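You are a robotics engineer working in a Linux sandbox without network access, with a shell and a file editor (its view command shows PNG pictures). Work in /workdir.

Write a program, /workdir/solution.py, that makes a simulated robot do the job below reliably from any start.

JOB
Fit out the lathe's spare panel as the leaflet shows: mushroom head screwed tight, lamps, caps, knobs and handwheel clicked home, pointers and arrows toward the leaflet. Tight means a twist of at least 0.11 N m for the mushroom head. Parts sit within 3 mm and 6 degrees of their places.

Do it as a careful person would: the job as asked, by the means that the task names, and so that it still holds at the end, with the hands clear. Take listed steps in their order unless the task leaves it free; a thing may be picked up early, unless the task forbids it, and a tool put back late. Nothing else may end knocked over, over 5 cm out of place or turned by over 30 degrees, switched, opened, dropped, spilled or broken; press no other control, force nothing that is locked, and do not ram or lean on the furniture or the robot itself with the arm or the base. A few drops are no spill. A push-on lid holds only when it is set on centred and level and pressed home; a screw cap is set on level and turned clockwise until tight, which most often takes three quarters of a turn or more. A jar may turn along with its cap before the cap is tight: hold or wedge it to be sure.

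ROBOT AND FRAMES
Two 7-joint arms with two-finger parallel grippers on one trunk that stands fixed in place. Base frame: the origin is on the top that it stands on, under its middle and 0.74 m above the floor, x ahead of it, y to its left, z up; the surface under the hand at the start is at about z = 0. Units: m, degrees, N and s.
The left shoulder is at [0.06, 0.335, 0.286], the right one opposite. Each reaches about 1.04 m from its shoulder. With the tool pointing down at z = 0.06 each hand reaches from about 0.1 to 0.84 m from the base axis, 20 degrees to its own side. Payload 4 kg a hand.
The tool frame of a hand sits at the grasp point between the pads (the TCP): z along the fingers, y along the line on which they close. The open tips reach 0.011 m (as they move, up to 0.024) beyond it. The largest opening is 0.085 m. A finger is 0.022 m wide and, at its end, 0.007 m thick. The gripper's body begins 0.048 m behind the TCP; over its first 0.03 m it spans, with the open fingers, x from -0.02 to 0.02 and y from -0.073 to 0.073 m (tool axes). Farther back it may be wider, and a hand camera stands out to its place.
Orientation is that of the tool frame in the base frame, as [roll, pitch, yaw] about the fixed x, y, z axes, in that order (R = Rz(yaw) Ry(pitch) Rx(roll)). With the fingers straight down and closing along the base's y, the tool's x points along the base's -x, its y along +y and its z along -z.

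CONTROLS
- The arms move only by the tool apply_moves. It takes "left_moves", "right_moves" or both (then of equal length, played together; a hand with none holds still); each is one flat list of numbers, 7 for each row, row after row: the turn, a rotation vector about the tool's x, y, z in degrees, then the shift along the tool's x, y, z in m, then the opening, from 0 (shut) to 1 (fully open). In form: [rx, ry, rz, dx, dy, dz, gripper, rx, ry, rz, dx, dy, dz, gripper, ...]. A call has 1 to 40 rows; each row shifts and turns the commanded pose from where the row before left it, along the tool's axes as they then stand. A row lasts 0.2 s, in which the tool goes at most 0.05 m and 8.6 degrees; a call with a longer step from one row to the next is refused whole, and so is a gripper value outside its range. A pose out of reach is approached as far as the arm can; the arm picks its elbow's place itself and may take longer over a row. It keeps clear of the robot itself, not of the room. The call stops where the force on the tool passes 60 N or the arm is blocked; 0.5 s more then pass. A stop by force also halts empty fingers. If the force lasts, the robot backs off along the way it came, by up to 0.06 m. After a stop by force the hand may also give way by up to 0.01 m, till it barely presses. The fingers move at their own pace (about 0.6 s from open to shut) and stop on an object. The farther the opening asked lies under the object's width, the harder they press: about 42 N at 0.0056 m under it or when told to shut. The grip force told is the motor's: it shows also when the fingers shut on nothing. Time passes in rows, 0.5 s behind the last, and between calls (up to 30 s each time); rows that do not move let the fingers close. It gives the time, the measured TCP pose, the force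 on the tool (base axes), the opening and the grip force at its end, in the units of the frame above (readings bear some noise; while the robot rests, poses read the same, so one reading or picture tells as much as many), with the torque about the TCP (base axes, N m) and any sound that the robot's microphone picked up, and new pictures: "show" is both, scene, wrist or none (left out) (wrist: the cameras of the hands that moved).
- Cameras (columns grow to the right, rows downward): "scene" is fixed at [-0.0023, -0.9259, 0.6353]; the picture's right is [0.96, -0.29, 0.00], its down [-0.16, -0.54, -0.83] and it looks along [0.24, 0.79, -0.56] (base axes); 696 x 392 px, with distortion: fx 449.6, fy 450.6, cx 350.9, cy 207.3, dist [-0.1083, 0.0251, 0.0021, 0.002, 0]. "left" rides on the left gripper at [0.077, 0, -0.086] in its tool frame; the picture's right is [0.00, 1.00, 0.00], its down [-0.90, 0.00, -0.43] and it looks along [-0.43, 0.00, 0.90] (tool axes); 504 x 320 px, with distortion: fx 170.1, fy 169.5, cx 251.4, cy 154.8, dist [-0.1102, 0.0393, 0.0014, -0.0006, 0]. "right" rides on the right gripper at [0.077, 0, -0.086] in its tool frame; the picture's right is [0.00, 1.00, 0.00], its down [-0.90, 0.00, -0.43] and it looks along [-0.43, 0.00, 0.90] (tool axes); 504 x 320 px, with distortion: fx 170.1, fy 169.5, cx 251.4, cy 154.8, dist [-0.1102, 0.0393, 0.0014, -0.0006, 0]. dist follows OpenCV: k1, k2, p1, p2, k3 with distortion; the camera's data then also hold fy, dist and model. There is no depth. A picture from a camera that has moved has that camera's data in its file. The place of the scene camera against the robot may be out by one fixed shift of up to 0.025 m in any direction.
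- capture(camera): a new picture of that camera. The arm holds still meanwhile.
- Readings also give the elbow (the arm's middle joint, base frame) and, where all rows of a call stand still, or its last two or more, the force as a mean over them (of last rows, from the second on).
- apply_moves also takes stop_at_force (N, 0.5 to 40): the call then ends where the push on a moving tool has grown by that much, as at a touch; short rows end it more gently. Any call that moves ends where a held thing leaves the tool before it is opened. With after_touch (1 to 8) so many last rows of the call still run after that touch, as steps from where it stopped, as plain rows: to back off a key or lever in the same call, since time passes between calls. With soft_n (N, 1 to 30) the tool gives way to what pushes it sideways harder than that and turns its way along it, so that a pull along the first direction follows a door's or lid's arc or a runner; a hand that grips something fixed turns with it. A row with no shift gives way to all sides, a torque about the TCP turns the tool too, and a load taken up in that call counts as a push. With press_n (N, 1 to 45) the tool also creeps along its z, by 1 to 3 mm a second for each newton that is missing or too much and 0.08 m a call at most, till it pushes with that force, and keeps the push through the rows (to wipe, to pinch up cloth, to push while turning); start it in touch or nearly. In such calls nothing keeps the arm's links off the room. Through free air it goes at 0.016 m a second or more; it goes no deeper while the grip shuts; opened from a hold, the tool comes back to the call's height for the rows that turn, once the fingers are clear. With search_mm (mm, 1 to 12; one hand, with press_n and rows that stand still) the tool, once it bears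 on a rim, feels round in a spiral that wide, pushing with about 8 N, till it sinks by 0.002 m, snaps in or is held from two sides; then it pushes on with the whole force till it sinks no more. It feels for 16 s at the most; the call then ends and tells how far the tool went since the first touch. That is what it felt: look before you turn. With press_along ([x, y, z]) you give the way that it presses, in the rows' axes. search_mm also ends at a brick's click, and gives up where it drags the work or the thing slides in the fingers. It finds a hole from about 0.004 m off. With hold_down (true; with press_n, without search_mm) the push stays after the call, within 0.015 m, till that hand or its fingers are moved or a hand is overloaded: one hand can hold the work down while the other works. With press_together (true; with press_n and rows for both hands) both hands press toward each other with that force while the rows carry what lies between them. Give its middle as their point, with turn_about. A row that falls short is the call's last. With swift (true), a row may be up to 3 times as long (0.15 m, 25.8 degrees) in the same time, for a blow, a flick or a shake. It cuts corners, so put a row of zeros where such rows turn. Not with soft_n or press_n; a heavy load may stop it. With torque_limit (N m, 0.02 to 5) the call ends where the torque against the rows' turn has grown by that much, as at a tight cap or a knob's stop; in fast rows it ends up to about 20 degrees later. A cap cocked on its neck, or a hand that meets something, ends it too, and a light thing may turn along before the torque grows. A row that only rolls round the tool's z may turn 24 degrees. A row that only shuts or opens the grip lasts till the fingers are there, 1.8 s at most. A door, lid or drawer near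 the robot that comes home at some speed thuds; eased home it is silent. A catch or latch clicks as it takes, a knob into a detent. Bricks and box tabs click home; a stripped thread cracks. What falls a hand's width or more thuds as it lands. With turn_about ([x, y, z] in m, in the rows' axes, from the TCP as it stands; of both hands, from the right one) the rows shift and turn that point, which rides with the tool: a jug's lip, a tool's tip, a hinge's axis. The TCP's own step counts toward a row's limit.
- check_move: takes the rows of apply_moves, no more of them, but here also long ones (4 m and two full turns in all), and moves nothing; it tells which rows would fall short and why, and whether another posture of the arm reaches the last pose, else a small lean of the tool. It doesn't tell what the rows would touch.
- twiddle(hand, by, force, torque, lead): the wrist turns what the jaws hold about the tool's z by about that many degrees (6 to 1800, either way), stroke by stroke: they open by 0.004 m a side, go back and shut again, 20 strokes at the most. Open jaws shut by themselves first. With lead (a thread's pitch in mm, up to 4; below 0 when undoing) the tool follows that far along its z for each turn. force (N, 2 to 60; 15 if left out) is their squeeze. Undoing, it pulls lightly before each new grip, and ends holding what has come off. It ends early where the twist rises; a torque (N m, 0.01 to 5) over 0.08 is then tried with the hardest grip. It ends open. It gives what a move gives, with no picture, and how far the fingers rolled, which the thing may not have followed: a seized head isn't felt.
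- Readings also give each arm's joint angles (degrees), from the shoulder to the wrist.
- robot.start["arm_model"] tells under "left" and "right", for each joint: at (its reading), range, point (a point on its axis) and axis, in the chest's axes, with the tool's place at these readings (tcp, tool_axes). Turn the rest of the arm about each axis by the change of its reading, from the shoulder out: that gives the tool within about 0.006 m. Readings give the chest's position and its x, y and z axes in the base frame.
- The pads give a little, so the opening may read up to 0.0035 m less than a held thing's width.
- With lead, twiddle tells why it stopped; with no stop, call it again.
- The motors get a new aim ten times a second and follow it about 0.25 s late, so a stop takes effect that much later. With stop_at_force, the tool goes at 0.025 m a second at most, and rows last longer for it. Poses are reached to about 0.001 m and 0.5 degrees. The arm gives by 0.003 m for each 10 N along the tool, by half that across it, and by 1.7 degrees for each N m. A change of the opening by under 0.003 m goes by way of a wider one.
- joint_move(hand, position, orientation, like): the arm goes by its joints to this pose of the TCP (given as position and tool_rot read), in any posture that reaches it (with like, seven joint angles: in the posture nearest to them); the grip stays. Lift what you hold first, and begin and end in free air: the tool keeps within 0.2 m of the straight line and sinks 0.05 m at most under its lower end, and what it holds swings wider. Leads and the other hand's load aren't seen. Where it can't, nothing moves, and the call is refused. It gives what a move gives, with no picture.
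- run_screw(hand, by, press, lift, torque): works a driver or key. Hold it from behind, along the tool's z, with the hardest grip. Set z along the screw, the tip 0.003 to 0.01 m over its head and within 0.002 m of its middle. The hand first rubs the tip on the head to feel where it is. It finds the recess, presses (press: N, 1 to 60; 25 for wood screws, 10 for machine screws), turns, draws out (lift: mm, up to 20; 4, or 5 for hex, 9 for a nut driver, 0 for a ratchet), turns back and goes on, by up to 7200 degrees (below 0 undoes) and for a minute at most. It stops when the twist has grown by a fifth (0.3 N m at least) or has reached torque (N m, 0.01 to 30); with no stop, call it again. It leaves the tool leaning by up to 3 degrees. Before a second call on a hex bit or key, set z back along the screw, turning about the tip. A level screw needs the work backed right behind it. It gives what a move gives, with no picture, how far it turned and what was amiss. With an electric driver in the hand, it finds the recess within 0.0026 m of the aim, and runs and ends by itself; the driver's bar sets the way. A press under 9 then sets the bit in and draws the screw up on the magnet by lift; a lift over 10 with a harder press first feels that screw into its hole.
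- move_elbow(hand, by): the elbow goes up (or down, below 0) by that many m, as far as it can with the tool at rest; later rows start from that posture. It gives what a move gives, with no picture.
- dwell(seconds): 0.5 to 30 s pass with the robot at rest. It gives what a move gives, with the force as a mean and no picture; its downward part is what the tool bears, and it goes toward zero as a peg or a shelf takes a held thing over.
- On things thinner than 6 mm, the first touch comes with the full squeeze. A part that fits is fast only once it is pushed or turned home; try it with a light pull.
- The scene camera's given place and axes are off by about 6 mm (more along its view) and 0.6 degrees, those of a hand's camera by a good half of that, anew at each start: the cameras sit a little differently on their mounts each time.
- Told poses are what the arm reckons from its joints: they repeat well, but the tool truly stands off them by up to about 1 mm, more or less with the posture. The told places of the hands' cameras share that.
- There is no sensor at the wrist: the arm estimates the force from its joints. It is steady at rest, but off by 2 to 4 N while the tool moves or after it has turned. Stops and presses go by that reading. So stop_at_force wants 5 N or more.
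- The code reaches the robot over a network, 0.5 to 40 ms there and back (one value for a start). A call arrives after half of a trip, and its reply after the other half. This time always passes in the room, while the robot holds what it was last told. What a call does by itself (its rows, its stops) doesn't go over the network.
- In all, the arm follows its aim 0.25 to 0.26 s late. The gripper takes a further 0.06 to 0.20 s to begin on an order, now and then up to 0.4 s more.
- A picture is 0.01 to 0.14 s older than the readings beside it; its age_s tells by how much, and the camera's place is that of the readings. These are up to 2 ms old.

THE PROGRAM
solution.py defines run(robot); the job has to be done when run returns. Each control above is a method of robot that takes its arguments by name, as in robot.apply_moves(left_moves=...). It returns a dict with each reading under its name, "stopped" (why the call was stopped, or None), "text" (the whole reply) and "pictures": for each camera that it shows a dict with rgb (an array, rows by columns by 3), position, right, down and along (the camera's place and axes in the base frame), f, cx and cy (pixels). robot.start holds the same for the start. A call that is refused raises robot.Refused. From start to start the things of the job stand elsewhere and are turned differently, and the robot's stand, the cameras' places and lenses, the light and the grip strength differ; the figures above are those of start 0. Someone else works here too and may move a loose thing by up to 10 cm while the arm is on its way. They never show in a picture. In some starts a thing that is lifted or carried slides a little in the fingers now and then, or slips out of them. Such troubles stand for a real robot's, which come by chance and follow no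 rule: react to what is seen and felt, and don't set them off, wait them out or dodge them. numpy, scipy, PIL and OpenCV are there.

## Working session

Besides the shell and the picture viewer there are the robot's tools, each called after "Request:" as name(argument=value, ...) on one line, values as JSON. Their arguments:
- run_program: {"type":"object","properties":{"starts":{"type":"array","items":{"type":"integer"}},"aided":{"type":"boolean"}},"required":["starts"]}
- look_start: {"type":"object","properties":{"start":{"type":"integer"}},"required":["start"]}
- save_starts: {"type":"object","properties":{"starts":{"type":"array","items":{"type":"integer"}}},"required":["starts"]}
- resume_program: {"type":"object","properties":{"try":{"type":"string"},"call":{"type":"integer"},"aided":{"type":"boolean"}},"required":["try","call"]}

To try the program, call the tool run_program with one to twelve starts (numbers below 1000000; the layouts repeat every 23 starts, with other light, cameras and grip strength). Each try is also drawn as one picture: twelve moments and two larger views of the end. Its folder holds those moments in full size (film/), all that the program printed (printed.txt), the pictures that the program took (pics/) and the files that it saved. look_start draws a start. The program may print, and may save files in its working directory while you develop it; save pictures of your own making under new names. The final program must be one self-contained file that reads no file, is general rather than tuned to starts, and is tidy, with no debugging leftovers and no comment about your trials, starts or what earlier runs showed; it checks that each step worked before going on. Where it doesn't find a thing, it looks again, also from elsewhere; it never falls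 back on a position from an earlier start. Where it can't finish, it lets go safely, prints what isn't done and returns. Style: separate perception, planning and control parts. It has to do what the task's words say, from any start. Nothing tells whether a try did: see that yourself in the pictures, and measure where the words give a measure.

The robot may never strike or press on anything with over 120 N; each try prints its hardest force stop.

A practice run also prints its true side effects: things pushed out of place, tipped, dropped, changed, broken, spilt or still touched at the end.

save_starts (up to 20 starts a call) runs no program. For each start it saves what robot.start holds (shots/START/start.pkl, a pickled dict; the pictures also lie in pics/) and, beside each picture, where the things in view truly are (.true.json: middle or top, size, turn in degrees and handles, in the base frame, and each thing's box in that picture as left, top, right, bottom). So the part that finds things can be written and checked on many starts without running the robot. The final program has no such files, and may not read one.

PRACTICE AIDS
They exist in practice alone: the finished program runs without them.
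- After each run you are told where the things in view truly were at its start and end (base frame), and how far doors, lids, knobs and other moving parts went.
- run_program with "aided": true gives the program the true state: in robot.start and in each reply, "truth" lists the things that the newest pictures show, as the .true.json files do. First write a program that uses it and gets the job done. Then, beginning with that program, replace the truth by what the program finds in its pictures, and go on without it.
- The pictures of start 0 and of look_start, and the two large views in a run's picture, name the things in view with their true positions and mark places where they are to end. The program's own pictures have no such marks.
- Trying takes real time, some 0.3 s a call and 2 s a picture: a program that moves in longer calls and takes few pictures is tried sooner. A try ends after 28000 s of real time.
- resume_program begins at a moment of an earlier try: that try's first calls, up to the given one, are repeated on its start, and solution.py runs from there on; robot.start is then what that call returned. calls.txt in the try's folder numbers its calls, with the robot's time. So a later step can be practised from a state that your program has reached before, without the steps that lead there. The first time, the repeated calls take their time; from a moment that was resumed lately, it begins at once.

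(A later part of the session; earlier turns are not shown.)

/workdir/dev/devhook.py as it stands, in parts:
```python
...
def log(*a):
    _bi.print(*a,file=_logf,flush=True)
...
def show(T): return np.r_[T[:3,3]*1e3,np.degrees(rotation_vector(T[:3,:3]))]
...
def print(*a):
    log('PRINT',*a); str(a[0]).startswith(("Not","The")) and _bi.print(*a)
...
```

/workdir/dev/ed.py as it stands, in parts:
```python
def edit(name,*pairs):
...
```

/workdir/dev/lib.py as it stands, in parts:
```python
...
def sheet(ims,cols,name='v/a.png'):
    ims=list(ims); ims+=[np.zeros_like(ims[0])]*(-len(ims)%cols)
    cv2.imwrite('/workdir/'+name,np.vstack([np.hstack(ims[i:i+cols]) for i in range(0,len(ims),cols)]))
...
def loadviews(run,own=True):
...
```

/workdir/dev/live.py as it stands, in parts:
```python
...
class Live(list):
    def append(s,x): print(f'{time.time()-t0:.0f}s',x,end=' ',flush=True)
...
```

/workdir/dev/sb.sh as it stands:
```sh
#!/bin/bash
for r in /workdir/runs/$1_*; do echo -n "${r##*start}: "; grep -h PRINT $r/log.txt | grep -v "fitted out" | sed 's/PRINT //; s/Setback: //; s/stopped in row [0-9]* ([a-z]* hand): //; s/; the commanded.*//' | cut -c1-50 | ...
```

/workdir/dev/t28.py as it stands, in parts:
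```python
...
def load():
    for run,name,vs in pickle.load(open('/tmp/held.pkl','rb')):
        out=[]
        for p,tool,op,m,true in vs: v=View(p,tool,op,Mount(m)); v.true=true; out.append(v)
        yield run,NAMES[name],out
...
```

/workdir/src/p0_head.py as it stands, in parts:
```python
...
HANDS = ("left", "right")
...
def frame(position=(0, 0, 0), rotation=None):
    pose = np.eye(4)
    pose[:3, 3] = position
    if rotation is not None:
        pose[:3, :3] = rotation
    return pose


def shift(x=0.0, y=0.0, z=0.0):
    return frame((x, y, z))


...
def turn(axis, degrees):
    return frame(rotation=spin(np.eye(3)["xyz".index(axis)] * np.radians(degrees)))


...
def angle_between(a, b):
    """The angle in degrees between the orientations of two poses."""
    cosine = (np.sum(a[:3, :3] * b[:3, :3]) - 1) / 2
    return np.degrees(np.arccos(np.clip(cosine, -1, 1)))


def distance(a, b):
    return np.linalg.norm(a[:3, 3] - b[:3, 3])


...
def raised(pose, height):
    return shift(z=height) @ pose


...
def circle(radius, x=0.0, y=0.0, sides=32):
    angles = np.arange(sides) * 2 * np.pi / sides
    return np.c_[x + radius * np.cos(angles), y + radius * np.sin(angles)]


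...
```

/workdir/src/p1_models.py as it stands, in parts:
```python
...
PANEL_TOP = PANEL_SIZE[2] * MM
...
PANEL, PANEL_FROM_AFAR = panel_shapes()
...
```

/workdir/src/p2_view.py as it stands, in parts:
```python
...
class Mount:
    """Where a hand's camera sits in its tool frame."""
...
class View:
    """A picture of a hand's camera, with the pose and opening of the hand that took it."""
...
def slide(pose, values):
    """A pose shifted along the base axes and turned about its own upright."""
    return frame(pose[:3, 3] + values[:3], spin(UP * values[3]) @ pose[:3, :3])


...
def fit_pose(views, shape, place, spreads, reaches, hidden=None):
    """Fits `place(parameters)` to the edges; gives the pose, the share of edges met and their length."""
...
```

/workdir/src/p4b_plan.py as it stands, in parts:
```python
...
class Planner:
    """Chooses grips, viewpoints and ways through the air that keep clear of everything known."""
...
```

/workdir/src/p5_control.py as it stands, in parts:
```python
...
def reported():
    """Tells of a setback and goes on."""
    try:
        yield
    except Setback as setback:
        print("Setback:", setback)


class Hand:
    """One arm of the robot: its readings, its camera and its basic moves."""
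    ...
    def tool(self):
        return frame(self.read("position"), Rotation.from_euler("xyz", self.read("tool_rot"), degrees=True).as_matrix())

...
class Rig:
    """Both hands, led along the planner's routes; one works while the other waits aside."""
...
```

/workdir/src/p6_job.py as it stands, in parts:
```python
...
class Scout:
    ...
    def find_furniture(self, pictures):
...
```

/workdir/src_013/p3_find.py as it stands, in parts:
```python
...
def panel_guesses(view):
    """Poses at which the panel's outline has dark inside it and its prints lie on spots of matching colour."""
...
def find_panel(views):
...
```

Request:
run_program(starts=[108,112,113,114,115,116,117,118,119,120,121,122], aided=true)

```text
start 108: the program ran to its end; ended at 803 s after 376 calls; force stops 0; side effects: none; picture: runs/017_start108/film.png
truly, at the start (base frame, m): stop collar middle [0.852, -0.177, 0.005], turned -162.0 degrees; scale ring middle [0.35, -0.082, 0.005], turned -97.0 degrees; mushroom head middle [0.847, -0.007, 0.014], turned 38.0 degrees; pilot lamp middle [0.71, 0.263, 0.011], turned 161.0 degrees; button cap middle [0.735, 0.164, 0.015], turned 143.0 degrees; pilot lamp middle [0.598, 0.163, 0.011], turned 144.0 degrees; button cap middle [0.654, 0.105, 0.015], turned -108.0 degrees; mode knob middle [0.392, 0.134, 0.013], turned -166.0 degrees; feed knob middle [0.52, 0.191, 0.013], turned -4.0 degrees; jog key cap middle [0.35, 0.067, 0.008], turned -144.0 degrees; reset key cap middle [0.541, 0.117, 0.008], turned 113.0 degrees; handwheel middle [0.173, -0.054, 0.015], turned 60.0 degrees; leaflet middle [0.565, -0.285, 0.133], turned 167.0 degrees
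truly, at the end (base frame, m): stop collar middle [0.658, -0.029, 0.05], turned -142.0 degrees; scale ring middle [0.445, 0.025, 0.05], turned -97.0 degrees; mushroom head middle [0.658, -0.029, 0.073], turned 49.0 degrees; button cap middle [0.662, 0.05, 0.062], turned 133.0 degrees; button cap middle [0.606, 0.05, 0.062], turned -48.0 degrees; mode knob middle [0.582, -0.031, 0.062], turned -180.0 degrees; feed knob middle [0.514, -0.031, 0.062], turned -180.0 degrees; jog key cap middle [0.554, 0.05, 0.056], turned -180.0 degrees; reset key cap middle [0.508, 0.05, 0.056], turned -180.0 degrees; handwheel middle [0.445, 0.025, 0.072], turned 180.0 degrees; leaflet middle [0.565, -0.285, 0.133], turned 167.0 degrees
The panel is fitted out.

start 112: the program ran to its end; ended at 1164 s after 520 calls; force stops 0; side effects: none; picture: runs/017_start112/film.png
truly, at the start (base frame, m): stop collar middle [0.173, 0.014, 0.005], turned -35.0 degrees; scale ring middle [0.321, -0.373, 0.005], turned 0.0 degrees; mushroom head middle [0.287, 0.122, 0.014], turned -164.0 degrees; pilot lamp middle [0.286, 0.175, 0.011], turned -133.0 degrees; button cap middle [0.118, 0.233, 0.015], turned -15.0 degrees; pilot lamp middle [0.349, 0.06, 0.011], turned -43.0 degrees; button cap middle [0.186, 0.276, 0.015], turned -23.0 degrees; mode knob middle [0.289, -0.445, 0.013], turned -61.0 degrees; feed knob middle [0.233, -0.433, 0.013], turned 177.0 degrees; jog key cap middle [0.148, -0.439, 0.008], turned -87.0 degrees; reset key cap middle [0.435, -0.408, 0.008], turned -32.0 degrees; handwheel middle [0.192, -0.543, 0.015], turned 170.0 degrees; leaflet middle [0.538, -0.087, 0.133], turned -79.0 degrees; notebook middle [0.62, 0.4, 0.007],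 turned -96.0 degrees
truly, at the end (base frame, m): stop collar middle [0.329, 0.008, 0.05], turned -65.0 degrees; scale ring middle [0.275, -0.205, 0.05], turned 5.0 degrees; mushroom head middle [0.329, 0.008, 0.073], turned -172.0 degrees; button cap middle [0.25, 0.012, 0.062], turned 45.0 degrees; button cap middle [0.25, -0.044, 0.062], turned -43.0 degrees; mode knob middle [0.331, -0.068, 0.062], turned -90.0 degrees; feed knob middle [0.331, -0.136, 0.062], turned -90.0 degrees; jog key cap middle [0.25, -0.096, 0.056], turned -90.0 degrees; reset key cap middle [0.25, -0.142, 0.056], turned -90.0 degrees; handwheel middle [0.275, -0.205, 0.072], turned -90.0 degrees
The panel is fitted out.

start 113: the program ran to its end; ended at 818 s after 378 calls; force stops 0; side effects: none; picture: runs/017_start113/film.png
truly, at the start (base frame, m): stop collar middle [0.357, 0.228, 0.005], turned -175.0 degrees; scale ring middle [0.134, -0.449, 0.005], turned 151.0 degrees; mushroom head middle [0.126, 0.023, 0.014], turned 68.0 degrees; pilot lamp middle [0.558, 0.127, 0.011], turned 38.0 degrees; button cap middle [0.213, -0.006, 0.015], turned -173.0 degrees; pilot lamp middle [0.429, 0.161, 0.011], turned 89.0 degrees; button cap middle [0.357, -0.009, 0.015], turned -111.0 degrees; mode knob middle [0.407, -0.316, 0.013], turned -156.0 degrees; feed knob middle [0.381, -0.586, 0.013], turned -153.0 degrees; jog key cap middle [0.16, -0.146, 0.008], turned 73.0 degrees; reset key cap middle [0.157, -0.279, 0.008], turned -98.0 degrees; handwheel middle [0.213, -0.554, 0.015], turned 169.0 degrees; leaflet middle [0.58, -0.153, 0.133], turned -97.0 degrees; notebook middle [0.62, 0.3, 0.007], turned -96.0 degrees
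truly, at the end (base frame, m): stop collar middle [0.33, -0.092, 0.05], turned 165.0 degrees; scale ring middle [0.275, -0.305, 0.05], turned -139.0 degrees; mushroom head middle [0.329, -0.092, 0.073], turned -50.0 degrees; button cap middle [0.25, -0.088, 0.062], turned -173.0 degrees; button cap middle [0.25, -0.144, 0.062], turned -131.0 degrees; mode knob middle [0.331, -0.168, 0.062], turned -90.0 degrees; feed knob middle [0.331, -0.236, 0.062], turned -90.0 degrees; jog key cap middle [0.25, -0.196, 0.056], turned -90.0 degrees; reset key cap middle [0.25, -0.242, 0.056], turned -90.0 degrees; handwheel middle [0.275, -0.305, 0.072], turned -90.0 degrees
The panel is fitted out.

start 114: the program ran to its end; ended at 878 s after 393 calls; force stops 0; side effects: none; picture: runs/017_start114/film.png
truly, at the start (base frame, m): stop collar middle [0.017, 0.206, 0.005], turned -175.0 degrees; scale ring middle [0.079, -0.145, 0.005], turned -122.0 degrees; mushroom head middle [0.31, 0.328, 0.014], turned -45.0 degrees; pilot lamp middle [0.332, 0.108, 0.011], turned 84.0 degrees; button cap middle [0.433, 0.224, 0.015], turned -41.0 degrees; button cap middle [0.141, 0.165, 0.015], turned -72.0 degrees; mode knob middle [0.176, -0.226, 0.013], turned -116.0 degrees; feed knob middle [0.258, -0.33, 0.013], turned -133.0 degrees; jog key cap middle [0.287, -0.276, 0.008], turned 163.0 degrees; reset key cap middle [0.39, -0.457, 0.008], turned -12.0 degrees; handwheel middle [0.294, -0.405, 0.015], turned -49.0 degrees; leaflet middle [0.484, -0.094, 0.133], turned -84.0 degrees; notebook middle [0.57, 0.45, 0.007], turned -96.0 degrees
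truly, at the end (base frame, m): stop collar middle [0.279, 0.059, 0.05], turned 95.0 degrees; scale ring middle [0.225, -0.154, 0.05], turned -102.0 degrees; mushroom head middle [0.279, 0.058, 0.073], turned -93.0 degrees; button cap middle [0.2, 0.062, 0.062], turned -81.0 degrees; button cap middle [0.2, 0.006, 0.062], turned -5.0 degrees; mode knob middle [0.281, -0.018, 0.062], turned -90.0 degrees; feed knob middle [0.281, -0.086, 0.062], turned -90.0 degrees; jog key cap middle [0.2, -0.046, 0.056], turned -90.0 degrees; reset key cap middle [0.2, -0.092, 0.056], turned -90.0 degrees; handwheel middle [0.225, -0.155, 0.072], turned -90.0 degrees
The panel is fitted out.

start 115: the program ran to its end; ended at 15687 s after 8650 calls; force stops 0; side effects: none; picture: runs/017_start115/film.png
truly, at the start (base frame, m): stop collar middle [0.469, 0.061, 0.005], turned -146.0 degrees; scale ring middle [0.368, -0.449, 0.005], turned 178.0 degrees; mushroom head middle [0.302, 0.032, 0.014], turned 161.0 degrees; pilot lamp middle [0.353, 0.169, 0.011], turned -171.0 degrees; button cap middle [0.416, 0.227, 0.015], turned -103.0 degrees; pilot lamp middle [0.204, -0.182, 0.011], turned -9.0 degrees; button cap middle [0.137, 0.123, 0.015], turned 76.0 degrees; mode knob middle [0.387, -0.547, 0.013], turned 79.0 degrees; feed knob middle [0.356, -0.371, 0.013], turned 116.0 degrees; jog key cap middle [0.138, -0.135, 0.008], turned -32.0 degrees; reset key cap middle [0.404, -0.168, 0.008], turned -173.0 degrees; handwheel middle [0.259, -0.462, 0.015], turned 5.0 degrees; leaflet middle [0.572, -0.225, 0.133], turned -81.0 degrees; notebook middle [0.62, 0.3, 0.007], turned -96.0 degrees
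truly, at the end (base frame, m): stop collar middle [0.469, 0.061, 0.005], turned -146.0 degrees; scale ring middle [0.368, -0.449, 0.005], turned 178.0 degrees; mushroom head middle [0.302, 0.032, 0.014], turned 161.0 degrees; pilot lamp middle [0.353, 0.169, 0.011], turned -171.0 degrees; button cap middle [0.416, 0.227, 0.015], turned -103.0 degrees; pilot lamp middle [0.204, -0.182, 0.011], turned -9.0 degrees; button cap middle [0.137, 0.123, 0.015], turned 76.0 degrees; mode knob middle [0.387, -0.547, 0.013], turned 79.0 degrees; feed knob middle [0.356, -0.371, 0.013], turned 116.0 degrees; jog key cap middle [0.138, -0.135, 0.008], turned -32.0 degrees; reset key cap middle [0.404, -0.168, 0.008], turned -173.0 degrees; handwheel middle [0.259, -0.462, 0.015], turned 5.0 degrees
Not done: stop collar, scale ring, mushroom head, START lamp, HOLD lamp, START cap, HOLD cap, JOG key cap, RESET key cap, MODE knob, FEED knob, handwheel

start 116: the program ran to its end; ended at 924 s after 400 calls; force stops 0; side effects: none; picture: runs/017_start116/film.png
truly, at the start (base frame, m): stop collar middle [0.115, -0.016, 0.005], turned -100.0 degrees; scale ring middle [0.492, -0.305, 0.005], turned -175.0 degrees; mushroom head middle [0.347, 0.35, 0.014], turned 67.0 degrees; pilot lamp middle [0.111, 0.228, 0.011], turned -147.0 degrees; button cap middle [0.455, 0.268, 0.015], turned -64.0 degrees; pilot lamp middle [0.157, 0.327, 0.011], turned -146.0 degrees; button cap middle [0.317, 0.427, 0.015], turned -18.0 degrees; mode knob middle [0.112, -0.173, 0.013], turned -124.0 degrees; feed knob middle [0.383, -0.287, 0.013], turned -33.0 degrees; jog key cap middle [0.401, -0.174, 0.008], turned 120.0 degrees; reset key cap middle [0.232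, -0.222, 0.008], turned -117.0 degrees; handwheel middle [0.212, -0.427, 0.015], turned -21.0 degrees; leaflet middle [0.544, 0.014, 0.133], turned -86.0 degrees; notebook middle [0.62, 0.5, 0.007], turned -96.0 degrees
truly, at the end (base frame, m): stop collar middle [0.329, 0.109, 0.05], turned -143.0 degrees; scale ring middle [0.275, -0.105, 0.05], turned -125.0 degrees; mushroom head middle [0.329, 0.108, 0.073], turned 27.0 degrees; button cap middle [0.25, 0.112, 0.062], turned -24.0 degrees; button cap middle [0.25, 0.056, 0.062], turned -98.0 degrees; mode knob middle [0.331, 0.032, 0.062], turned -90.0 degrees; feed knob middle [0.331, -0.036, 0.062], turned -90.0 degrees; jog key cap middle [0.25, 0.004, 0.056], turned -90.0 degrees; reset key cap middle [0.25, -0.042, 0.056], turned -90.0 degrees; handwheel middle [0.275, -0.105, 0.072], turned -86.0 degrees
The panel is fitted out.

start 117: the program ran to its end; ended at 1038 s after 394 calls; force stops 0; side effects: none; picture: runs/017_start117/film.png
truly, at the start (base frame, m): stop collar middle [0.494, 0.164, 0.005], turned 158.0 degrees; scale ring middle [0.286, -0.434, 0.005], turned 143.0 degrees; mushroom head middle [0.09, 0.084, 0.014], turned 91.0 degrees; pilot lamp middle [0.217, 0.102, 0.011], turned -143.0 degrees; button cap middle [0.058, -0.147, 0.015], turned -15.0 degrees; pilot lamp middle [0.224, 0.16, 0.011], turned 151.0 degrees; button cap middle [0.359, -0.15, 0.015], turned 48.0 degrees; mode knob middle [0.275, -0.612, 0.013], turned 11.0 degrees; feed knob middle [0.019, -0.251, 0.013], turned 30.0 degrees; jog key cap middle [0.106, -0.134, 0.008], turned 108.0 degrees; reset key cap middle [0.095, -0.472, 0.008], turned -102.0 degrees; handwheel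 middle [-0.011, -0.443, 0.015], turned -132.0 degrees; leaflet middle [0.504, -0.257, 0.133], turned -90.0 degrees; notebook middle [0.57, 0.35, 0.007], turned -96.0 degrees
truly, at the end (base frame, m): stop collar middle [0.279, -0.042, 0.05], turned 159.0 degrees; scale ring middle [0.225, -0.255, 0.05], turned -167.0 degrees; mushroom head middle [0.279, -0.042, 0.073], turned 43.0 degrees; button cap middle [0.2, -0.038, 0.062], turned 5.0 degrees; button cap middle [0.2, -0.094, 0.062], turned -1.0 degrees; mode knob middle [0.281, -0.118, 0.062], turned -90.0 degrees; feed knob middle [0.281, -0.186, 0.062], turned -90.0 degrees; jog key cap middle [0.2, -0.146, 0.056], turned -89.0 degrees; reset key cap middle [0.2, -0.192, 0.056], turned -91.0 degrees; handwheel middle [0.225, -0.255, 0.072], turned -93.0 degrees
The panel is fitted out.

start 118: the program ran to its end; ended at 970 s after 447 calls; force stops 0; side effects: none; picture: runs/017_start118/film.png
truly, at the start (base frame, m): stop collar middle [0.039, 0.121, 0.005], turned -49.0 degrees; scale ring middle [0.453, -0.248, 0.005], turned -120.0 degrees; mushroom head middle [0.386, 0.295, 0.014], turned 58.0 degrees; button cap middle [0.116, 0.066, 0.015], turned 83.0 degrees; button cap middle [0.418, -0.028, 0.015], turned 155.0 degrees; mode knob middle [0.318, -0.45, 0.013], turned 22.0 degrees; feed knob middle [0.289, -0.377, 0.013], turned 53.0 degrees; jog key cap middle [0.369, -0.212, 0.008], turned -19.0 degrees; reset key cap middle [0.123, -0.102, 0.008], turned 137.0 degrees; handwheel middle [0.204, -0.26, 0.015], turned 29.0 degrees; leaflet middle [0.585, 0.031, 0.133], turned -91.0 degrees; notebook middle [0.62, 0.5, 0.007], turned -96.0 degrees
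truly, at the end (base frame, m): stop collar middle [0.33, 0.108, 0.05], turned -79.0 degrees; scale ring middle [0.275, -0.105, 0.05], turned -127.0 degrees; button cap middle [0.25, 0.112, 0.062], turned 73.0 degrees; button cap middle [0.25, 0.056, 0.062], turned 175.0 degrees; feed knob middle [0.331, -0.036, 0.062], turned -90.0 degrees; jog key cap middle [0.25, 0.004, 0.056], turned -90.0 degrees; reset key cap middle [0.25, -0.042, 0.056], turned -90.0 degrees; handwheel middle [0.275, -0.105, 0.072], turned -90.0 degrees
The panel is fitted out.

start 119: the program ran to its end; ended at 930 s after 400 calls; force stops 0; side effects: none; picture: runs/017_start119/film.png
truly, at the start (base frame, m): stop collar middle [0.105, 0.216, 0.005], turned -71.0 degrees; scale ring middle [0.172, -0.254, 0.005], turned 82.0 degrees; mushroom head middle [0.277, 0.194, 0.014], turned -156.0 degrees; pilot lamp middle [0.35, 0.308, 0.011], turned -86.0 degrees; button cap middle [0.14, 0.055, 0.015], turned -96.0 degrees; pilot lamp middle [0.393, 0.158, 0.011], turned 20.0 degrees; button cap middle [0.381, 0.243, 0.015], turned 86.0 degrees; mode knob middle [0.332, -0.368, 0.013], turned 101.0 degrees; feed knob middle [0.111, -0.403, 0.013], turned -164.0 degrees; jog key cap middle [0.397, -0.296, 0.008], turned -60.0 degrees; reset key cap middle [0.235, -0.344, 0.008], turned 132.0 degrees; handwheel middle [0.435, -0.513, 0.015], turned -117.0 degrees; leaflet middle [0.541, -0.075, 0.133], turned -91.0 degrees; notebook middle [0.62, 0.4, 0.007], turned -96.0 degrees
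truly, at the end (base frame, m): stop collar middle [0.329, 0.007, 0.05], turned -104.0 degrees; scale ring middle [0.275, -0.206, 0.05], turned 142.0 degrees; mushroom head middle [0.329, 0.008, 0.073], turned -135.0 degrees; button cap middle [0.25, 0.012, 0.062], turned -56.0 degrees; button cap middle [0.25, -0.044, 0.062], turned 45.0 degrees; mode knob middle [0.331, -0.068, 0.062], turned -91.0 degrees; feed knob middle [0.331, -0.136, 0.062], turned -90.0 degrees; jog key cap middle [0.25, -0.096, 0.056], turned -90.0 degrees; reset key cap middle [0.25, -0.142, 0.056], turned -90.0 degrees; handwheel middle [0.275, -0.205, 0.072], turned -90.0 degrees
The panel is fitted out.

start 120: the program ran to its end; ended at 876 s after 398 calls; force stops 0; side effects: none; picture: runs/017_start120/film.png
truly, at the start (base frame, m): stop collar middle [0.341, 0.287, 0.005], turned 166.0 degrees; scale ring middle [0.478, -0.323, 0.005], turned 80.0 degrees; mushroom head middle [0.289, 0.361, 0.014], turned 101.0 degrees; pilot lamp middle [0.067, 0.084, 0.011], turned -163.0 degrees; button cap middle [0.191, -0.006, 0.015], turned -165.0 degrees; pilot lamp middle [0.162, -0.069, 0.011], turned -17.0 degrees; button cap middle [0.157, 0.318, 0.015], turned 102.0 degrees; mode knob middle [0.181, -0.343, 0.013], turned 48.0 degrees; feed knob middle [0.128, -0.166, 0.013], turned 40.0 degrees; jog key cap middle [0.224, -0.222, 0.008], turned 154.0 degrees; reset key cap middle [0.521, -0.387, 0.008], turned 76.0 degrees; handwheel middle [0.291, -0.288, 0.015], turned 46.0 degrees; leaflet middle [0.545, 0.008, 0.133], turned -79.0 degrees; notebook middle [0.62, 0.5, 0.007], turned -96.0 degrees
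truly, at the end (base frame, m): stop collar middle [0.329, 0.108, 0.05], turned 136.0 degrees; scale ring middle [0.275, -0.105, 0.05], turned 130.0 degrees; mushroom head middle [0.329, 0.108, 0.073], turned 94.0 degrees; button cap middle [0.25, 0.112, 0.062], turned -95.0 degrees; button cap middle [0.25, 0.056, 0.062], turned -175.0 degrees; mode knob middle [0.331, 0.032, 0.062], turned -86.0 degrees; feed knob middle [0.331, -0.036, 0.062], turned -90.0 degrees; jog key cap middle [0.25, 0.004, 0.056], turned -89.0 degrees; reset key cap middle [0.25, -0.042, 0.056], turned -90.0 degrees; handwheel middle [0.275, -0.105, 0.072], turned -90.0 degrees
The panel is fitted out.

start 121: the program ran to its end; ended at 809 s after 369 calls; force stops 0; side effects: none; picture: runs/017_start121/film.png
truly, at the start (base frame, m): stop collar middle [0.134, 0.192, 0.005], turned -171.0 degrees; scale ring middle [0.163, -0.149, 0.005], turned 96.0 degrees; mushroom head middle [0.156, -0.034, 0.014], turned 145.0 degrees; pilot lamp middle [0.263, 0.093, 0.011], turned -51.0 degrees; button cap middle [0.345, 0.326, 0.015], turned -103.0 degrees; pilot lamp middle [0.195, 0.035, 0.011], turned 134.0 degrees; button cap middle [0.4, 0.218, 0.015], turned 76.0 degrees; mode knob middle [0.418, -0.336, 0.013], turned -153.0 degrees; feed knob middle [0.245, -0.317, 0.013], turned 98.0 degrees; jog key cap middle [0.378, -0.43, 0.008], turned 132.0 degrees; reset key cap middle [0.164, -0.359, 0.008], turned 5.0 degrees; handwheel middle [0.178, -0.247, 0.015], turned 160.0 degrees; leaflet middle [0.581, -0.093, 0.133], turned -83.0 degrees; notebook middle [0.62, 0.4, 0.007], turned -96.0 degrees
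truly, at the end (base frame, m): stop collar middle [0.329, 0.008, 0.05], turned 178.0 degrees; scale ring middle [0.275, -0.204, 0.05], turned 56.0 degrees; mushroom head middle [0.329, 0.008, 0.073], turned 176.0 degrees; button cap middle [0.25, 0.012, 0.062], turned -163.0 degrees; button cap middle [0.25, -0.044, 0.062], turned 37.0 degrees; mode knob middle [0.331, -0.068, 0.062], turned -90.0 degrees; feed knob middle [0.331, -0.136, 0.062], turned -90.0 degrees; jog key cap middle [0.25, -0.096, 0.056], turned -90.0 degrees; reset key cap middle [0.25, -0.142, 0.056], turned -90.0 degrees; handwheel middle [0.275, -0.205, 0.072], turned -90.0 degrees
The panel is fitted out.

start 122: the program ran to its end; ended at 938 s after 412 calls; force stops 0; side effects: none; picture: runs/017_start122/film.png
truly, at the start (base frame, m): stop collar middle [0.491, 0.101, 0.005], turned -51.0 degrees; scale ring middle [0.368, -0.457, 0.005], turned 36.0 degrees; mushroom head middle [0.045, -0.105, 0.014], turned -51.0 degrees; pilot lamp middle [0.284, 0.026, 0.011], turned 7.0 degrees; button cap middle [0.286, 0.248, 0.015], turned -84.0 degrees; pilot lamp middle [0.131, -0.149, 0.011], turned 78.0 degrees; button cap middle [0.393, 0.175, 0.015], turned 56.0 degrees; mode knob middle [0.185, -0.131, 0.013], turned 93.0 degrees; feed knob middle [0.164, -0.543, 0.013], turned 25.0 degrees; jog key cap middle [0.146, -0.213, 0.008], turned 162.0 degrees; reset key cap middle [0.275, -0.484, 0.008], turned -90.0 degrees; handwheel middle [0.085, -0.553, 0.015], turned 6.0 degrees; leaflet middle [0.547, -0.183, 0.133], turned -90.0 degrees; notebook middle [0.62, 0.3, 0.007], turned -96.0 degrees
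truly, at the end (base frame, m): stop collar middle [0.329, -0.092, 0.05], turned -71.0 degrees; scale ring middle [0.275, -0.305, 0.05], turned 66.0 degrees; mushroom head middle [0.329, -0.092, 0.073], turned -19.0 degrees; button cap middle [0.25, -0.088, 0.062], turned -104.0 degrees; button cap middle [0.25, -0.144, 0.062], turned 34.0 degrees; mode knob middle [0.331, -0.168, 0.062], turned -90.0 degrees; feed knob middle [0.331, -0.236, 0.062], turned -87.0 degrees; jog key cap middle [0.25, -0.196, 0.056], turned -90.0 degrees; reset key cap middle [0.25, -0.242, 0.056], turned -90.0 degrees; handwheel middle [0.275, -0.305, 0.072], turned -90.0 degrees
The panel is fitted out.
```

```bash
cd /workdir; dev/sb.sh 017
```

```text
108:  views 70 minseat 0.5 82 STARTlamp
112: 4 the held thing left the tool; views 102 minseat 0.43 80 STARTlamp
113:  views 68 minseat 0.59 82 STARTlamp
114: no clear way for the right hand; views 66 minseat 0.61 104 STARTcap
115: No stop collar is to be found.;No scale ring is to be found.;2 No pilot lamp is to be found.;No jog key cap is to be found.;No reset key cap is to be found.;No mode knob is to be found.;No feed knob is to be found.;No stop collar is to be found.;No scale ring is to be found.;2 No pilot lamp is to be found.;No jog key cap is to be found.;No reset key cap is to be found.;No mode knob is to be found.;No feed knob is to be found.;Not done: stop collar, scale ring, mushroom head, ; views 2657 minseat 
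116:  views 68 minseat 0.63 108 STARTcap
117: no clear way for the left hand;no clear way for the right hand; views 69 minseat 0.53 111 STARTcap
118: the held thing left the tool;the fingers met something beside the scale ring; views 79 minseat 0.63 108 STARTcap
119: the fingers do not have the stop collar; views 68 minseat 0.55 77 STARTlamp
120:  views 73 minseat 0.5 79 HOLDlamp
121:  views 66 minseat 0.6 116 STARTcap
122:  views 69 minseat 0.49 108 STARTcap
```

```bash
cd /workdir && ls -la runs/017_start115 | awk '{print $5,$9}' | tr '\n' ' '; df -h /workdir | tail -1; head -36 runs/017_start115/log.txt | sed 's/ F \[[^]]*\] Mz [^ ]*//' | grep -v apply | cut -c1-170 | head -18
```

```text
  4096 . 4096 .. 212407 calls.txt 5984 end.pkl 4096 film 1390036 film.png 1299958 log.txt 180224 pics 154 printed.txt 117590 solution.py 1292091498 views.pkl /dev/vda        252G  6.6G   75G   9% /
#3 6.5 joint l n0 {'position': [0.402, 0.202, 0.328], 'orientation': [173.449, -3.714, -166.094], 'like': [-8.069, 17.337, -42.0, 87.345, 13.252, 87.166, 131.437]} [402.1
#4 9.0 joint l n0 {'position': [0.41, 0.208, 0.36], 'orientation': [-179.999, 0.001, -149.722], 'like': [19.062, 7.973, 0.0, 88.09, 0.005, 83.931, 130.674]} [409.6 208.1 
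#7 view 0 left  
   find_panel (1.0s) [ 306.18 -161.48   45.      0.      0.    -89.87]
   find_leaflet (1.2s) [ 572.5  -231.67    0.      0.      0.    -81.26]
#10 25.4 joint l n0 {'position': [0.265, 0.697, 0.342], 'orientation': [180.0, -0.001, 60.401], 'like': [-60.949, 14.982, 0.0, 82.508, 0.005, 82.504, 0.563]} [264.5 697.2
#11 27.7 joint r n0 {'position': [0.475, -0.242, 0.335], 'orientation': [-175.606, -3.318, 161.915], 'like': [-9.611, 23.241, -35.45, 76.889, 14.25, 89.42, 136.958]} [ 47
#12 29.9 joint r n0 {'position': [0.483, -0.249, 0.36], 'orientation': [179.999, 0.001, 141.424], 'like': [10.677, 16.183, 0.0, 77.578, -0.0, 86.239, 130.716]} [ 483.1 -2
#15 view 1 right  
#18 view 2 right  
#21 view 3 right  
#24 view 4 right  
   fit_mount (0.8s) [ 305.03 -158.5    45.1     0.      0.    -89.5 ] 0.14 [-7.31  1.6   6.85  1.09 -0.17  0.25]
   fit_mount (0.8s) [ 303.54 -182.43   44.94   -0.     -0.    -96.84] 0.2 [ 7.37  7.66  3.73  2.51 -1.14 -0.73]
   fit_mount (0.9s) [ 296.82 -144.65   45.01    0.      0.    -86.86] 0.2 [ 4.38 -2.46 -3.17 -0.37 -0.28 -0.06]
   fit_mount (0.8s) [ 290.71 -158.15   45.1    -0.     -0.    -90.58] 0.18 [-4.06 -1.62 -1.97 -0.92 -0.57 -0.23]
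   fit_mount (0.8s) [ 293.62 -175.53   44.94   -0.     -0.    -90.59] 0.13 [14.22 11.31 10.89  5.25 -3.24 -1.85]
   fit_mount (0.7s) [ 294.48 -145.07   45.05    0.      0.    -89.17] 0.22 [-0.08 -8.3  -7.24 -1.93  1.04  0.5 ]
```

```bash
cd /workdir && truncate -s 12M runs/017_start115/views.pkl; ls runs/017_start115/pics | sort | tail -n +30 | xargs -I{} rm runs/017_start115/pics/{}; ls runs/017_start115/pics | head -8 | tr '\n' ' '; for r in runs/01[67]_*; do echo -n "$(grep -m1 find_panel $r/log.txt | sed 's/.*\[//; s/\]//' | awk '{printf "%d,%d,%.0f", $1,$2,$6}') "; done; cat > dev/t32.py <<'EOF'
from dev.lib import *
import json
def startviews(run):
    st=pickle.load(open(f'/workdir/runs/{run}/end.pkl','rb'))['start']; out=[]
    for h in HANDS:
        p=json.load(open(f'/workdir/runs/{run}/pics/000_{h}.json')); p['rgb']=cv2.imread(f'/workdir/runs/{run}/pics/000_{h}.png')[...,::-1]
        H=Hand(None,h,st); v=View(p,H.tool,H.opening,Mount()); v.side=h; out.append(v)
    return out
if __name__=='__main__':
    run='017_start115'; V=startviews(run)+loadviews(run,False)[0][:1]; ims=[]
    for v in V:
        im=np.ascontiguousarray(v.rgb.astype(np.uint8)[...,::-1])
        for g in panel_guesses(v)+[frame((.295,-.2,.045))@turn('z',-90)]:
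            p,s,l=fit_pose([v], PANEL_FROM_AFAR, lambda values: slide(g, values),[0.01, 0.01, 0.004, 0.1], (7, 5, 3, 2, 1.5))
            if s>.3: print(v.side,show(g)[[0,1,5]].round(),show(p)[[0,1,5]].round(),round(s,2),round(l))
        ims.append(im)
    sheet(ims,3)
EOF
python3 -m dev.t32
```

```text
000_left.json 000_left.png 000_right.json 000_right.png 000_scene.json 000_scene.png 009_left.json 009_left.png 0,0,0 0,0,0 297,-97,-90 299,-4,-88 291,-3,-90 296,-196,-90 244,-156,-90 0,0,0 544,0,-180 302,0,-90 199,1,-90 298,-199,-89 544,0,-180 296,-100,-90 0,0,0 245,-51,-90 306,-161,-90 290,-2,-90 244,-150,-90 291,-5,-90 309,-102,-90 291,0,-90 291,-97,-90 291,-201,-89 left [ 295. -200.  -90.] [ 295. -198.  -90.] 0.72 847
right [ 295. -200.  -90.] [ 297. -203.  -90.] 0.62 530
left [ 296. -182.  -86.] [ 306. -161.  -90.] 0.53 776
left [ 295. -200.  -90.] [ 291. -202.  -90.] 0.74 732
```

View /workdir/v/a.png

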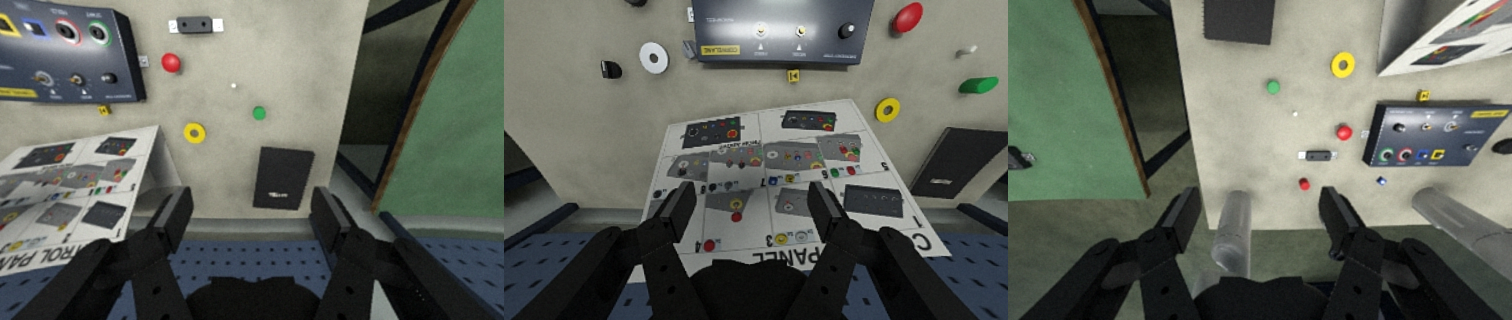

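```bash
cd /workdir && python3 - <<'EOF'
from dev.ed import edit
edit('p3_',('def find_panel(views):','def find_leaflet','''def find_panel(views):
    """The panel's pose to within a centimetre or so, or None."""
    def fit(chosen, guess):
        pose, share, length = fit_pose(chosen, PANEL_FROM_AFAR, lambda values: slide(guess, values),
                                       [0.01, 0.01, 0.004, 0.1], (7, 5, 3, 2, 1.5))
        return (share - 0.45) * length, raised(pose, PANEL_TOP - pose[2, 3]), guess

    best, most = None, 60.0
    for view in views:
        rough = sorted((fit([view], guess) for guess in panel_guesses(view)), key=lambda result: -result[0])
        for (_, _, guess), (x, y) in itertools.product(rough[:2], [(0, 0), *circle(0.02, sides=6)]):
            score, pose, _ = fit([view], guess @ shift(x, y))
            if score > most:
                best, most = pose, score
    return best


'''))
EOF
sed -i 's/def fit(chosen, guess):/def fit(view, guess):/; s/fit_pose(chosen, PANEL_FROM_AFAR/fit_pose([view], PANEL_FROM_AFAR/; s/(fit(\[view\], guess)/(fit(view, guess)/; s/= fit(\[view\], guess @/= fit(view, guess @/' src/p3_find.py
cat > dev/t33.py <<'EOF'
from dev.t32 import *
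import dev.lib as L
from dev.mock import PANELS
runs=[os.path.basename(p) for p in sorted(glob.glob('/workdir/runs/01[2-9]_*')) if os.path.exists(p+'/end.pkl')][int(sys.argv[1])::2]
def firstviews(run,n):
    f=open(f'/workdir/runs/{run}/views.pkl','rb'); out=[]
    for _ in range(n): d=pickle.load(f); out.append(View(d['pic'],d['tool'],d['opening'],Mount()))
    return out
for run in runs:
    i=int(run.split('start')[1])%23; T=frame((*PANELS[i],.045))@turn('z',180 if i==16 else -90)
    try: W=firstviews(run,8)
    except Exception: continue
    V=startviews(run)+W[:1]+[v for v in W if abs(v.tool[2,3]-.135)<.004][:4]; o=[]
    for v in V:
        p=find_panel([v]); o.append('-' if p is None else f'{distance(p,T)*1e3:.0f}'+('!' if angle_between(p,T)>3 else ''))
    print(run[9:]+':'+','.join(o[:3])+'/'+','.join(o[3:]),end='  ',flush=True)
EOF
export OMP_NUM_THREADS=1; (timeout 560 python3 -m dev.t33 0 > /tmp/a.txt 2>&1 & timeout 560 python3 -m dev.t33 1 > /tmp/b.txt 2>&1; wait); cat /tmp/a.txt /tmp/b.txt | cut -c1-2000
```

```text
1:-,5,4/-,-,-,4  11:-,-,3/  2:-,4,5/4,4,3,3  4:2,-,8/-,1,1,1  6:3,4,4/4,-,-,3  8:2,-,15/  26:-,9,6/2,2,1,-  31:-,2,3/1,0,-,3  35:-,-,8/5,-,-,-  39:4,10,-/7,9,-,5  47:-,-,6/5,5,-,5  57:-,-,2/-,2,-,2  100:-,-,7/4,4,5,6  102:4,-,8/-,-,-,6  104:-,4,5/-,-,3,3  106:5,-,6/3,4,3,4  108:2,3,-/-,5,7,-  110:-,-,4/4,3,-,4  108:2,3,-/-,5,7,-  113:5,-,-/-,-,3,2  115:3,-,4/-,4,4,-  117:-,1,8/-,2,1,-  119:-,-,-/1,-,-,1  121:4,6,6/6,-,-,-  10:3,2,-/2,-,-,2  12:-,-,4/  3:-,4,3/  5:-,-,1/  7:6,-,8/-,-,-,-  9:-,-,5/-,1,-,2  28:-,-,2/-,1,-,1  34:-,-,5/-,-,-,1  37:-,-,1/4,-,3,4  43:4,3,5/4,-,-,-  55:-,-,0/2,-,-,2  61:-,-,3/2,2,-,3!  101:-,-,2/-,-,-,4  103:-,-,3/2,2,2,3  105:6,4,4/-,4,4,-  107:-,-,3/3,4,-,5  109:-,2,4/-,3,-,5  111:2,-,3/-,-,2,2  112:1,2,3/1,-,0,-  114:-,-,2/-,2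,-,1  116:-,-,5/-,2,-,2  118:-,6,5/4,-,-,5  120:-,-,3/-,2,2,2  122:6,-,4/-,-,-,4  
```

```bash
cd /workdir && python3 - <<'EOF'
from dev.ed import edit
edit('p6',('''        if mount is None:
            raise''','''        if mount is None:
            afresh = find_panel(views)
            if afresh is not None and not self.bench.fitted:
                self.bench.panel = afresh
            raise'''),
('''    ATTEMPTS = 8
''','''    ATTEMPTS = 8
    TIME_LIMIT = 5000          # seconds after which nothing new is begun
'''),
('''        for _ in range(self.ATTEMPTS):
            with reported():
''','''        for _ in range(self.ATTEMPTS):
            if self.readings["time"] > self.TIME_LIMIT:
                break
            with reported():
'''),
('''        readings = dict(robot.start)
        self.pictures = robot.start["pictures"]
''','''        self.readings = dict(robot.start)
'''),('Planner(self.bench, readings)','Planner(self.bench, self.readings)'),('Rig(robot, readings,','Rig(robot, self.readings,'),
('find_furniture(self.pictures)','find_furniture(self.readings["pictures"])'))
edit('devhook',('''            s.n+=1
''','''            s.n+=1
            if _tm.time()-_t0>2700: raise RuntimeError('dev time limit')
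'''),("_logf=open","_t0=_tm.time()\n_logf=open"))
EOF
cat > dev/part.sh <<'EOF'
#!/bin/bash
# run, label: compact log of the last carry of a seat
f=/workdir/runs/$1/log.txt; n=$(grep -n "===== $2" $f | tail -${3:-1} | head -1 | cut -d: -f1)
tail -n +$n $f | awk '{print} /SEATED|PRINT/{exit}' | grep -v "fit_panel\|n3  \|n5  \|n8  " | sed 's/ Mz [^ ]*//; s/ w \([0-9.]*\) \[[-0-9, ]*\]/ w\1/; s/stopped in row.*: the force.*touch[^{]*/touch /; s/stopped in row[^:]*: //; s/; the commanded[^{]*//; s/array//; s/  */ /g; s/([0-9.]*s)//; s/, .press_along.: [^}]*//' | cut -c1-${W:-170}
EOF
chmod +x dev/part.sh; dev/part.sh 017_start116 handwheel; dev/part.sh 017_start120 MODE;  dev/part.sh 017_start122 FEED | grep "view\|held\|===";  dev/part.sh 017_start117 handwheel | grep "view\|held\|==="
```

```text
 plan  ===== handwheel [ 214. -427. 0. 0. 0. -23.] ('left', 48, 20, 0, 7, 0.0, 'seat')
#376 878.7 apply l n16 [ 213.8 -419.6 83.4] [179.8, -19.9, -93.6] F [-0.29, 1.84, 0.12] w62.6 
#378 882.9 apply l n11 {'stop_at_force': 7} [ 214.1 -420.1 27.1] [179.8, -19.9, -93.6] F [-0.35, 0.38, -0.49] w62.6 
#380 view 65 left [('handwheel', ([ 2.82, 1.69, 13.59]), -21.0, 0)] 
 fit_held  handwheel d [-0.81 0.19 -0. ] [0. 0. 3.91] 0.55
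#383 890.8 apply l n18 [ 280.9 -103.1 140.1] [-179.6, -20.2, -163.9] F [-0.14, 0.99, -0.03] w47.6 
#384 892.7 apply l n7 [ 282. -103.2 102. ] [-179.9, -19.8, -163.8] F [-0.33, 0.52, 0.57] w47.6 
#385 view 66 left [('handwheel', ([ 2.73, 0.25, 13.74]), -91.0, 0)] 
 fit_held  handwheel d [ 0.49 -0.1 -0.78] [ 0.06 0.02 -0.9 ] 0.47
#386 894.1 apply l n4 [ 282.4 -103.3 97.4] [-179.6, -20.2, -163.4] F [-0.23, 0.6, 0.37] w47.3 
#387 896.6 apply l n11 {'stop_at_force': 7} [ 281.9 -102.6 83.5] [-179.7, -20.3, -163.4] F [1.0, 0.1, -2.7] w47.3 STOP the force on the tool changed by as much as was ask
#388 898.7 apply l n8 {'press_n': 14} [ 281.9 -102.6 83.5] [-179.6, -20.3, -163.5] F [-0.24, 4.96, 12.92] w47.3 
#391 view 67 left 
 SEATED handwheel 0.63 247
 plan  ===== MODE knob [ 180. -343. 0. 0. 0. 48.] ('left', 34, -10, 0, 7, 0.0, 'seat')
#328 745.6 apply l n17 [ 182.7 -341.6 81.8] [179.7, 10.1, 28.6] F [-0.94, -1.29, -0.77] w48.0 
#330 749.8 apply l n11 {'stop_at_force': 7} [ 183.5 -341.1 27.4] [179.8, 10.0, 28.6] F [0.33, 0.57, 0.74] w48.0 
#332 view 60 left [('mode knob', ([-0.58, 0.28, 14.83]), 48.0, 0)] 
 fit_held  mode knob d [ 0.34 -0.07 0. ] [0. 0. 0.72] 0.67
#335 761.7 apply l n36 [329.6 27.1 131.9] [179.5, 10.3, -110.7] F [-0.23, 0.16, 0.89] w33.6 
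#336 763.5 apply l n6 [329.1 27.7 98.2] [-180.0, 10.1, -110.6] F [0.23, -0.11, 1.23] w33.6 
#337 view 61 left [('mode knob', ([-3.62, 0.44, 17.1 ]), -88.0, 5)] 
 fit_held  mode knob d [-0.43 0.03 -0.91] [ 0.02 0.06 -1.8 ] 0.61
#338 764.9 apply l n4 [329.5 27.1 97. ] [179.9, 9.6, -109.1] F [0.24, -0.12, 1.51] w33.6 
#339 view 62 left [('mode knob', ([-3.64, -0.46, 16.84]), -87.0, 5)] 
 fit_held  mode knob d [-0.06 0.02 0.11] [-0.02 -0.05 -0.2 ] 0.61
#340 766.3 apply l n4 [330.1 27. 92.7] [179.9, 9.9, -108.7] F [0.53, -0.56, 1.83] w33.6 
#341 768.9 apply l n13 {'stop_at_force': 7} [329.2 26.7 78.2] [180.0, 10.1, -108.7] F [-0.8, -0.9, 0.3] w33.6 STOP the force on the tool changed by as much as was asked{'
#342 771.0 apply l n8 {'press_n': 14} [329.1 26.3 77.7] [-179.9, 10.1, -108.7] F [-3.48, 0.36, 12.65] w33.6 
#345 view 63 left 
 SEATED MODE knob 0.74 245
 plan  ===== FEED knob [ 164. -544. 0. 0. 0. 24.] ('right', 34, -20, 0, 7, 0.0, 'seat')
#362 view 62 right [('feed knob', ([-3.05, 0.1 , 16.13]), 25.0, 0)] 
 fit_held  feed knob d [0.05 0.01 0. ] [ 0. -0. -2.56] 0.56
#367 view 63 right [('feed knob', ([-2.19, -0.3 , 16.21]), -86.0, 0)] 
 fit_held  feed knob d [-0. -0.17 0.05] [-0.04 0.06 0.83] 0.53
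#370 844.8 apply r n8 {'press_n': 12} [ 327. -229.3 76.2] [179.8, 20.5, 122.0] F [-2.04, 0.08, 6.73] w33.6 STOP it sank and bears again, or is held from two sides{'the ri
#374 view 64 right 
 plan  ===== handwheel [ -11. -443. 0. -0. -0. -133.] ('right', 48, -30, 0, 7, 0.0, 'seat')
#378 view 65 right [('handwheel', ([-2.85, -0.16, 16.2 ]), -132.0, 0)] 
 fit_held  handwheel d [-0.07 0.12 0. ] [ 0. -0. 1.6] 0.49
#383 view 66 right [('handwheel', ([-2.83, -0.03, 15.82]), -91.0, 0)] 
 fit_held  handwheel d [-0.12 0.12 0.4 ] [-0.18 0.16 1.66] 0.51
#385 view 67 right [('handwheel', ([-2.86, 0.23, 15.86]), -92.0, 0)] 
 fit_held  handwheel d [-0.16 0.08 0.21] [-0.11 0.1 1.07] 0.53
#391 view 68 right 
```

```bash
cd /workdir && wc -l src/*.py && ls dev | tr '\n' ' ' && ls
```

```text
   311 src/p0_head.py
   221 src/p1_models.py
   239 src/p2_view.py
    90 src/p3_find.py
   216 src/p3x_chart.py
    47 src/p3y_parts.py
    97 src/p3z_bench.py
   137 src/p4a_arm.py
   353 src/p4b_plan.py
   187 src/p5_control.py
   416 src/p6_job.py
  2314 total
aid.py ba.py ba2.py base.py cal0.pkl cal0l.pkl det.sh devhook.py e1.py e2.py e3.py e4.py e5.py e6.py e7.py ed.py fallen.py fitdim.py held.py lg.sh lib.py live.py meas.py mk.sh mock.py mock2.py mockpatch.py ortho.npy part.sh posts.py sb.sh story.py t1.py t10.py t11.py t12.py t13.py t14.py t15.py t16.py t17.py t18.py t19.py t2.py t20.py t21.py t22.py t23.py t24.py t25.py t26.py t27.py t28.py t29.py t3.py t30.py t31.py t32.py t33.py t4.py t5.py t6.py t7.py t8.py t9.py trouble.py vis.py dev
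pics
runs
shots
solution.py
src
src_013
start0
tools_truth.py
v
```

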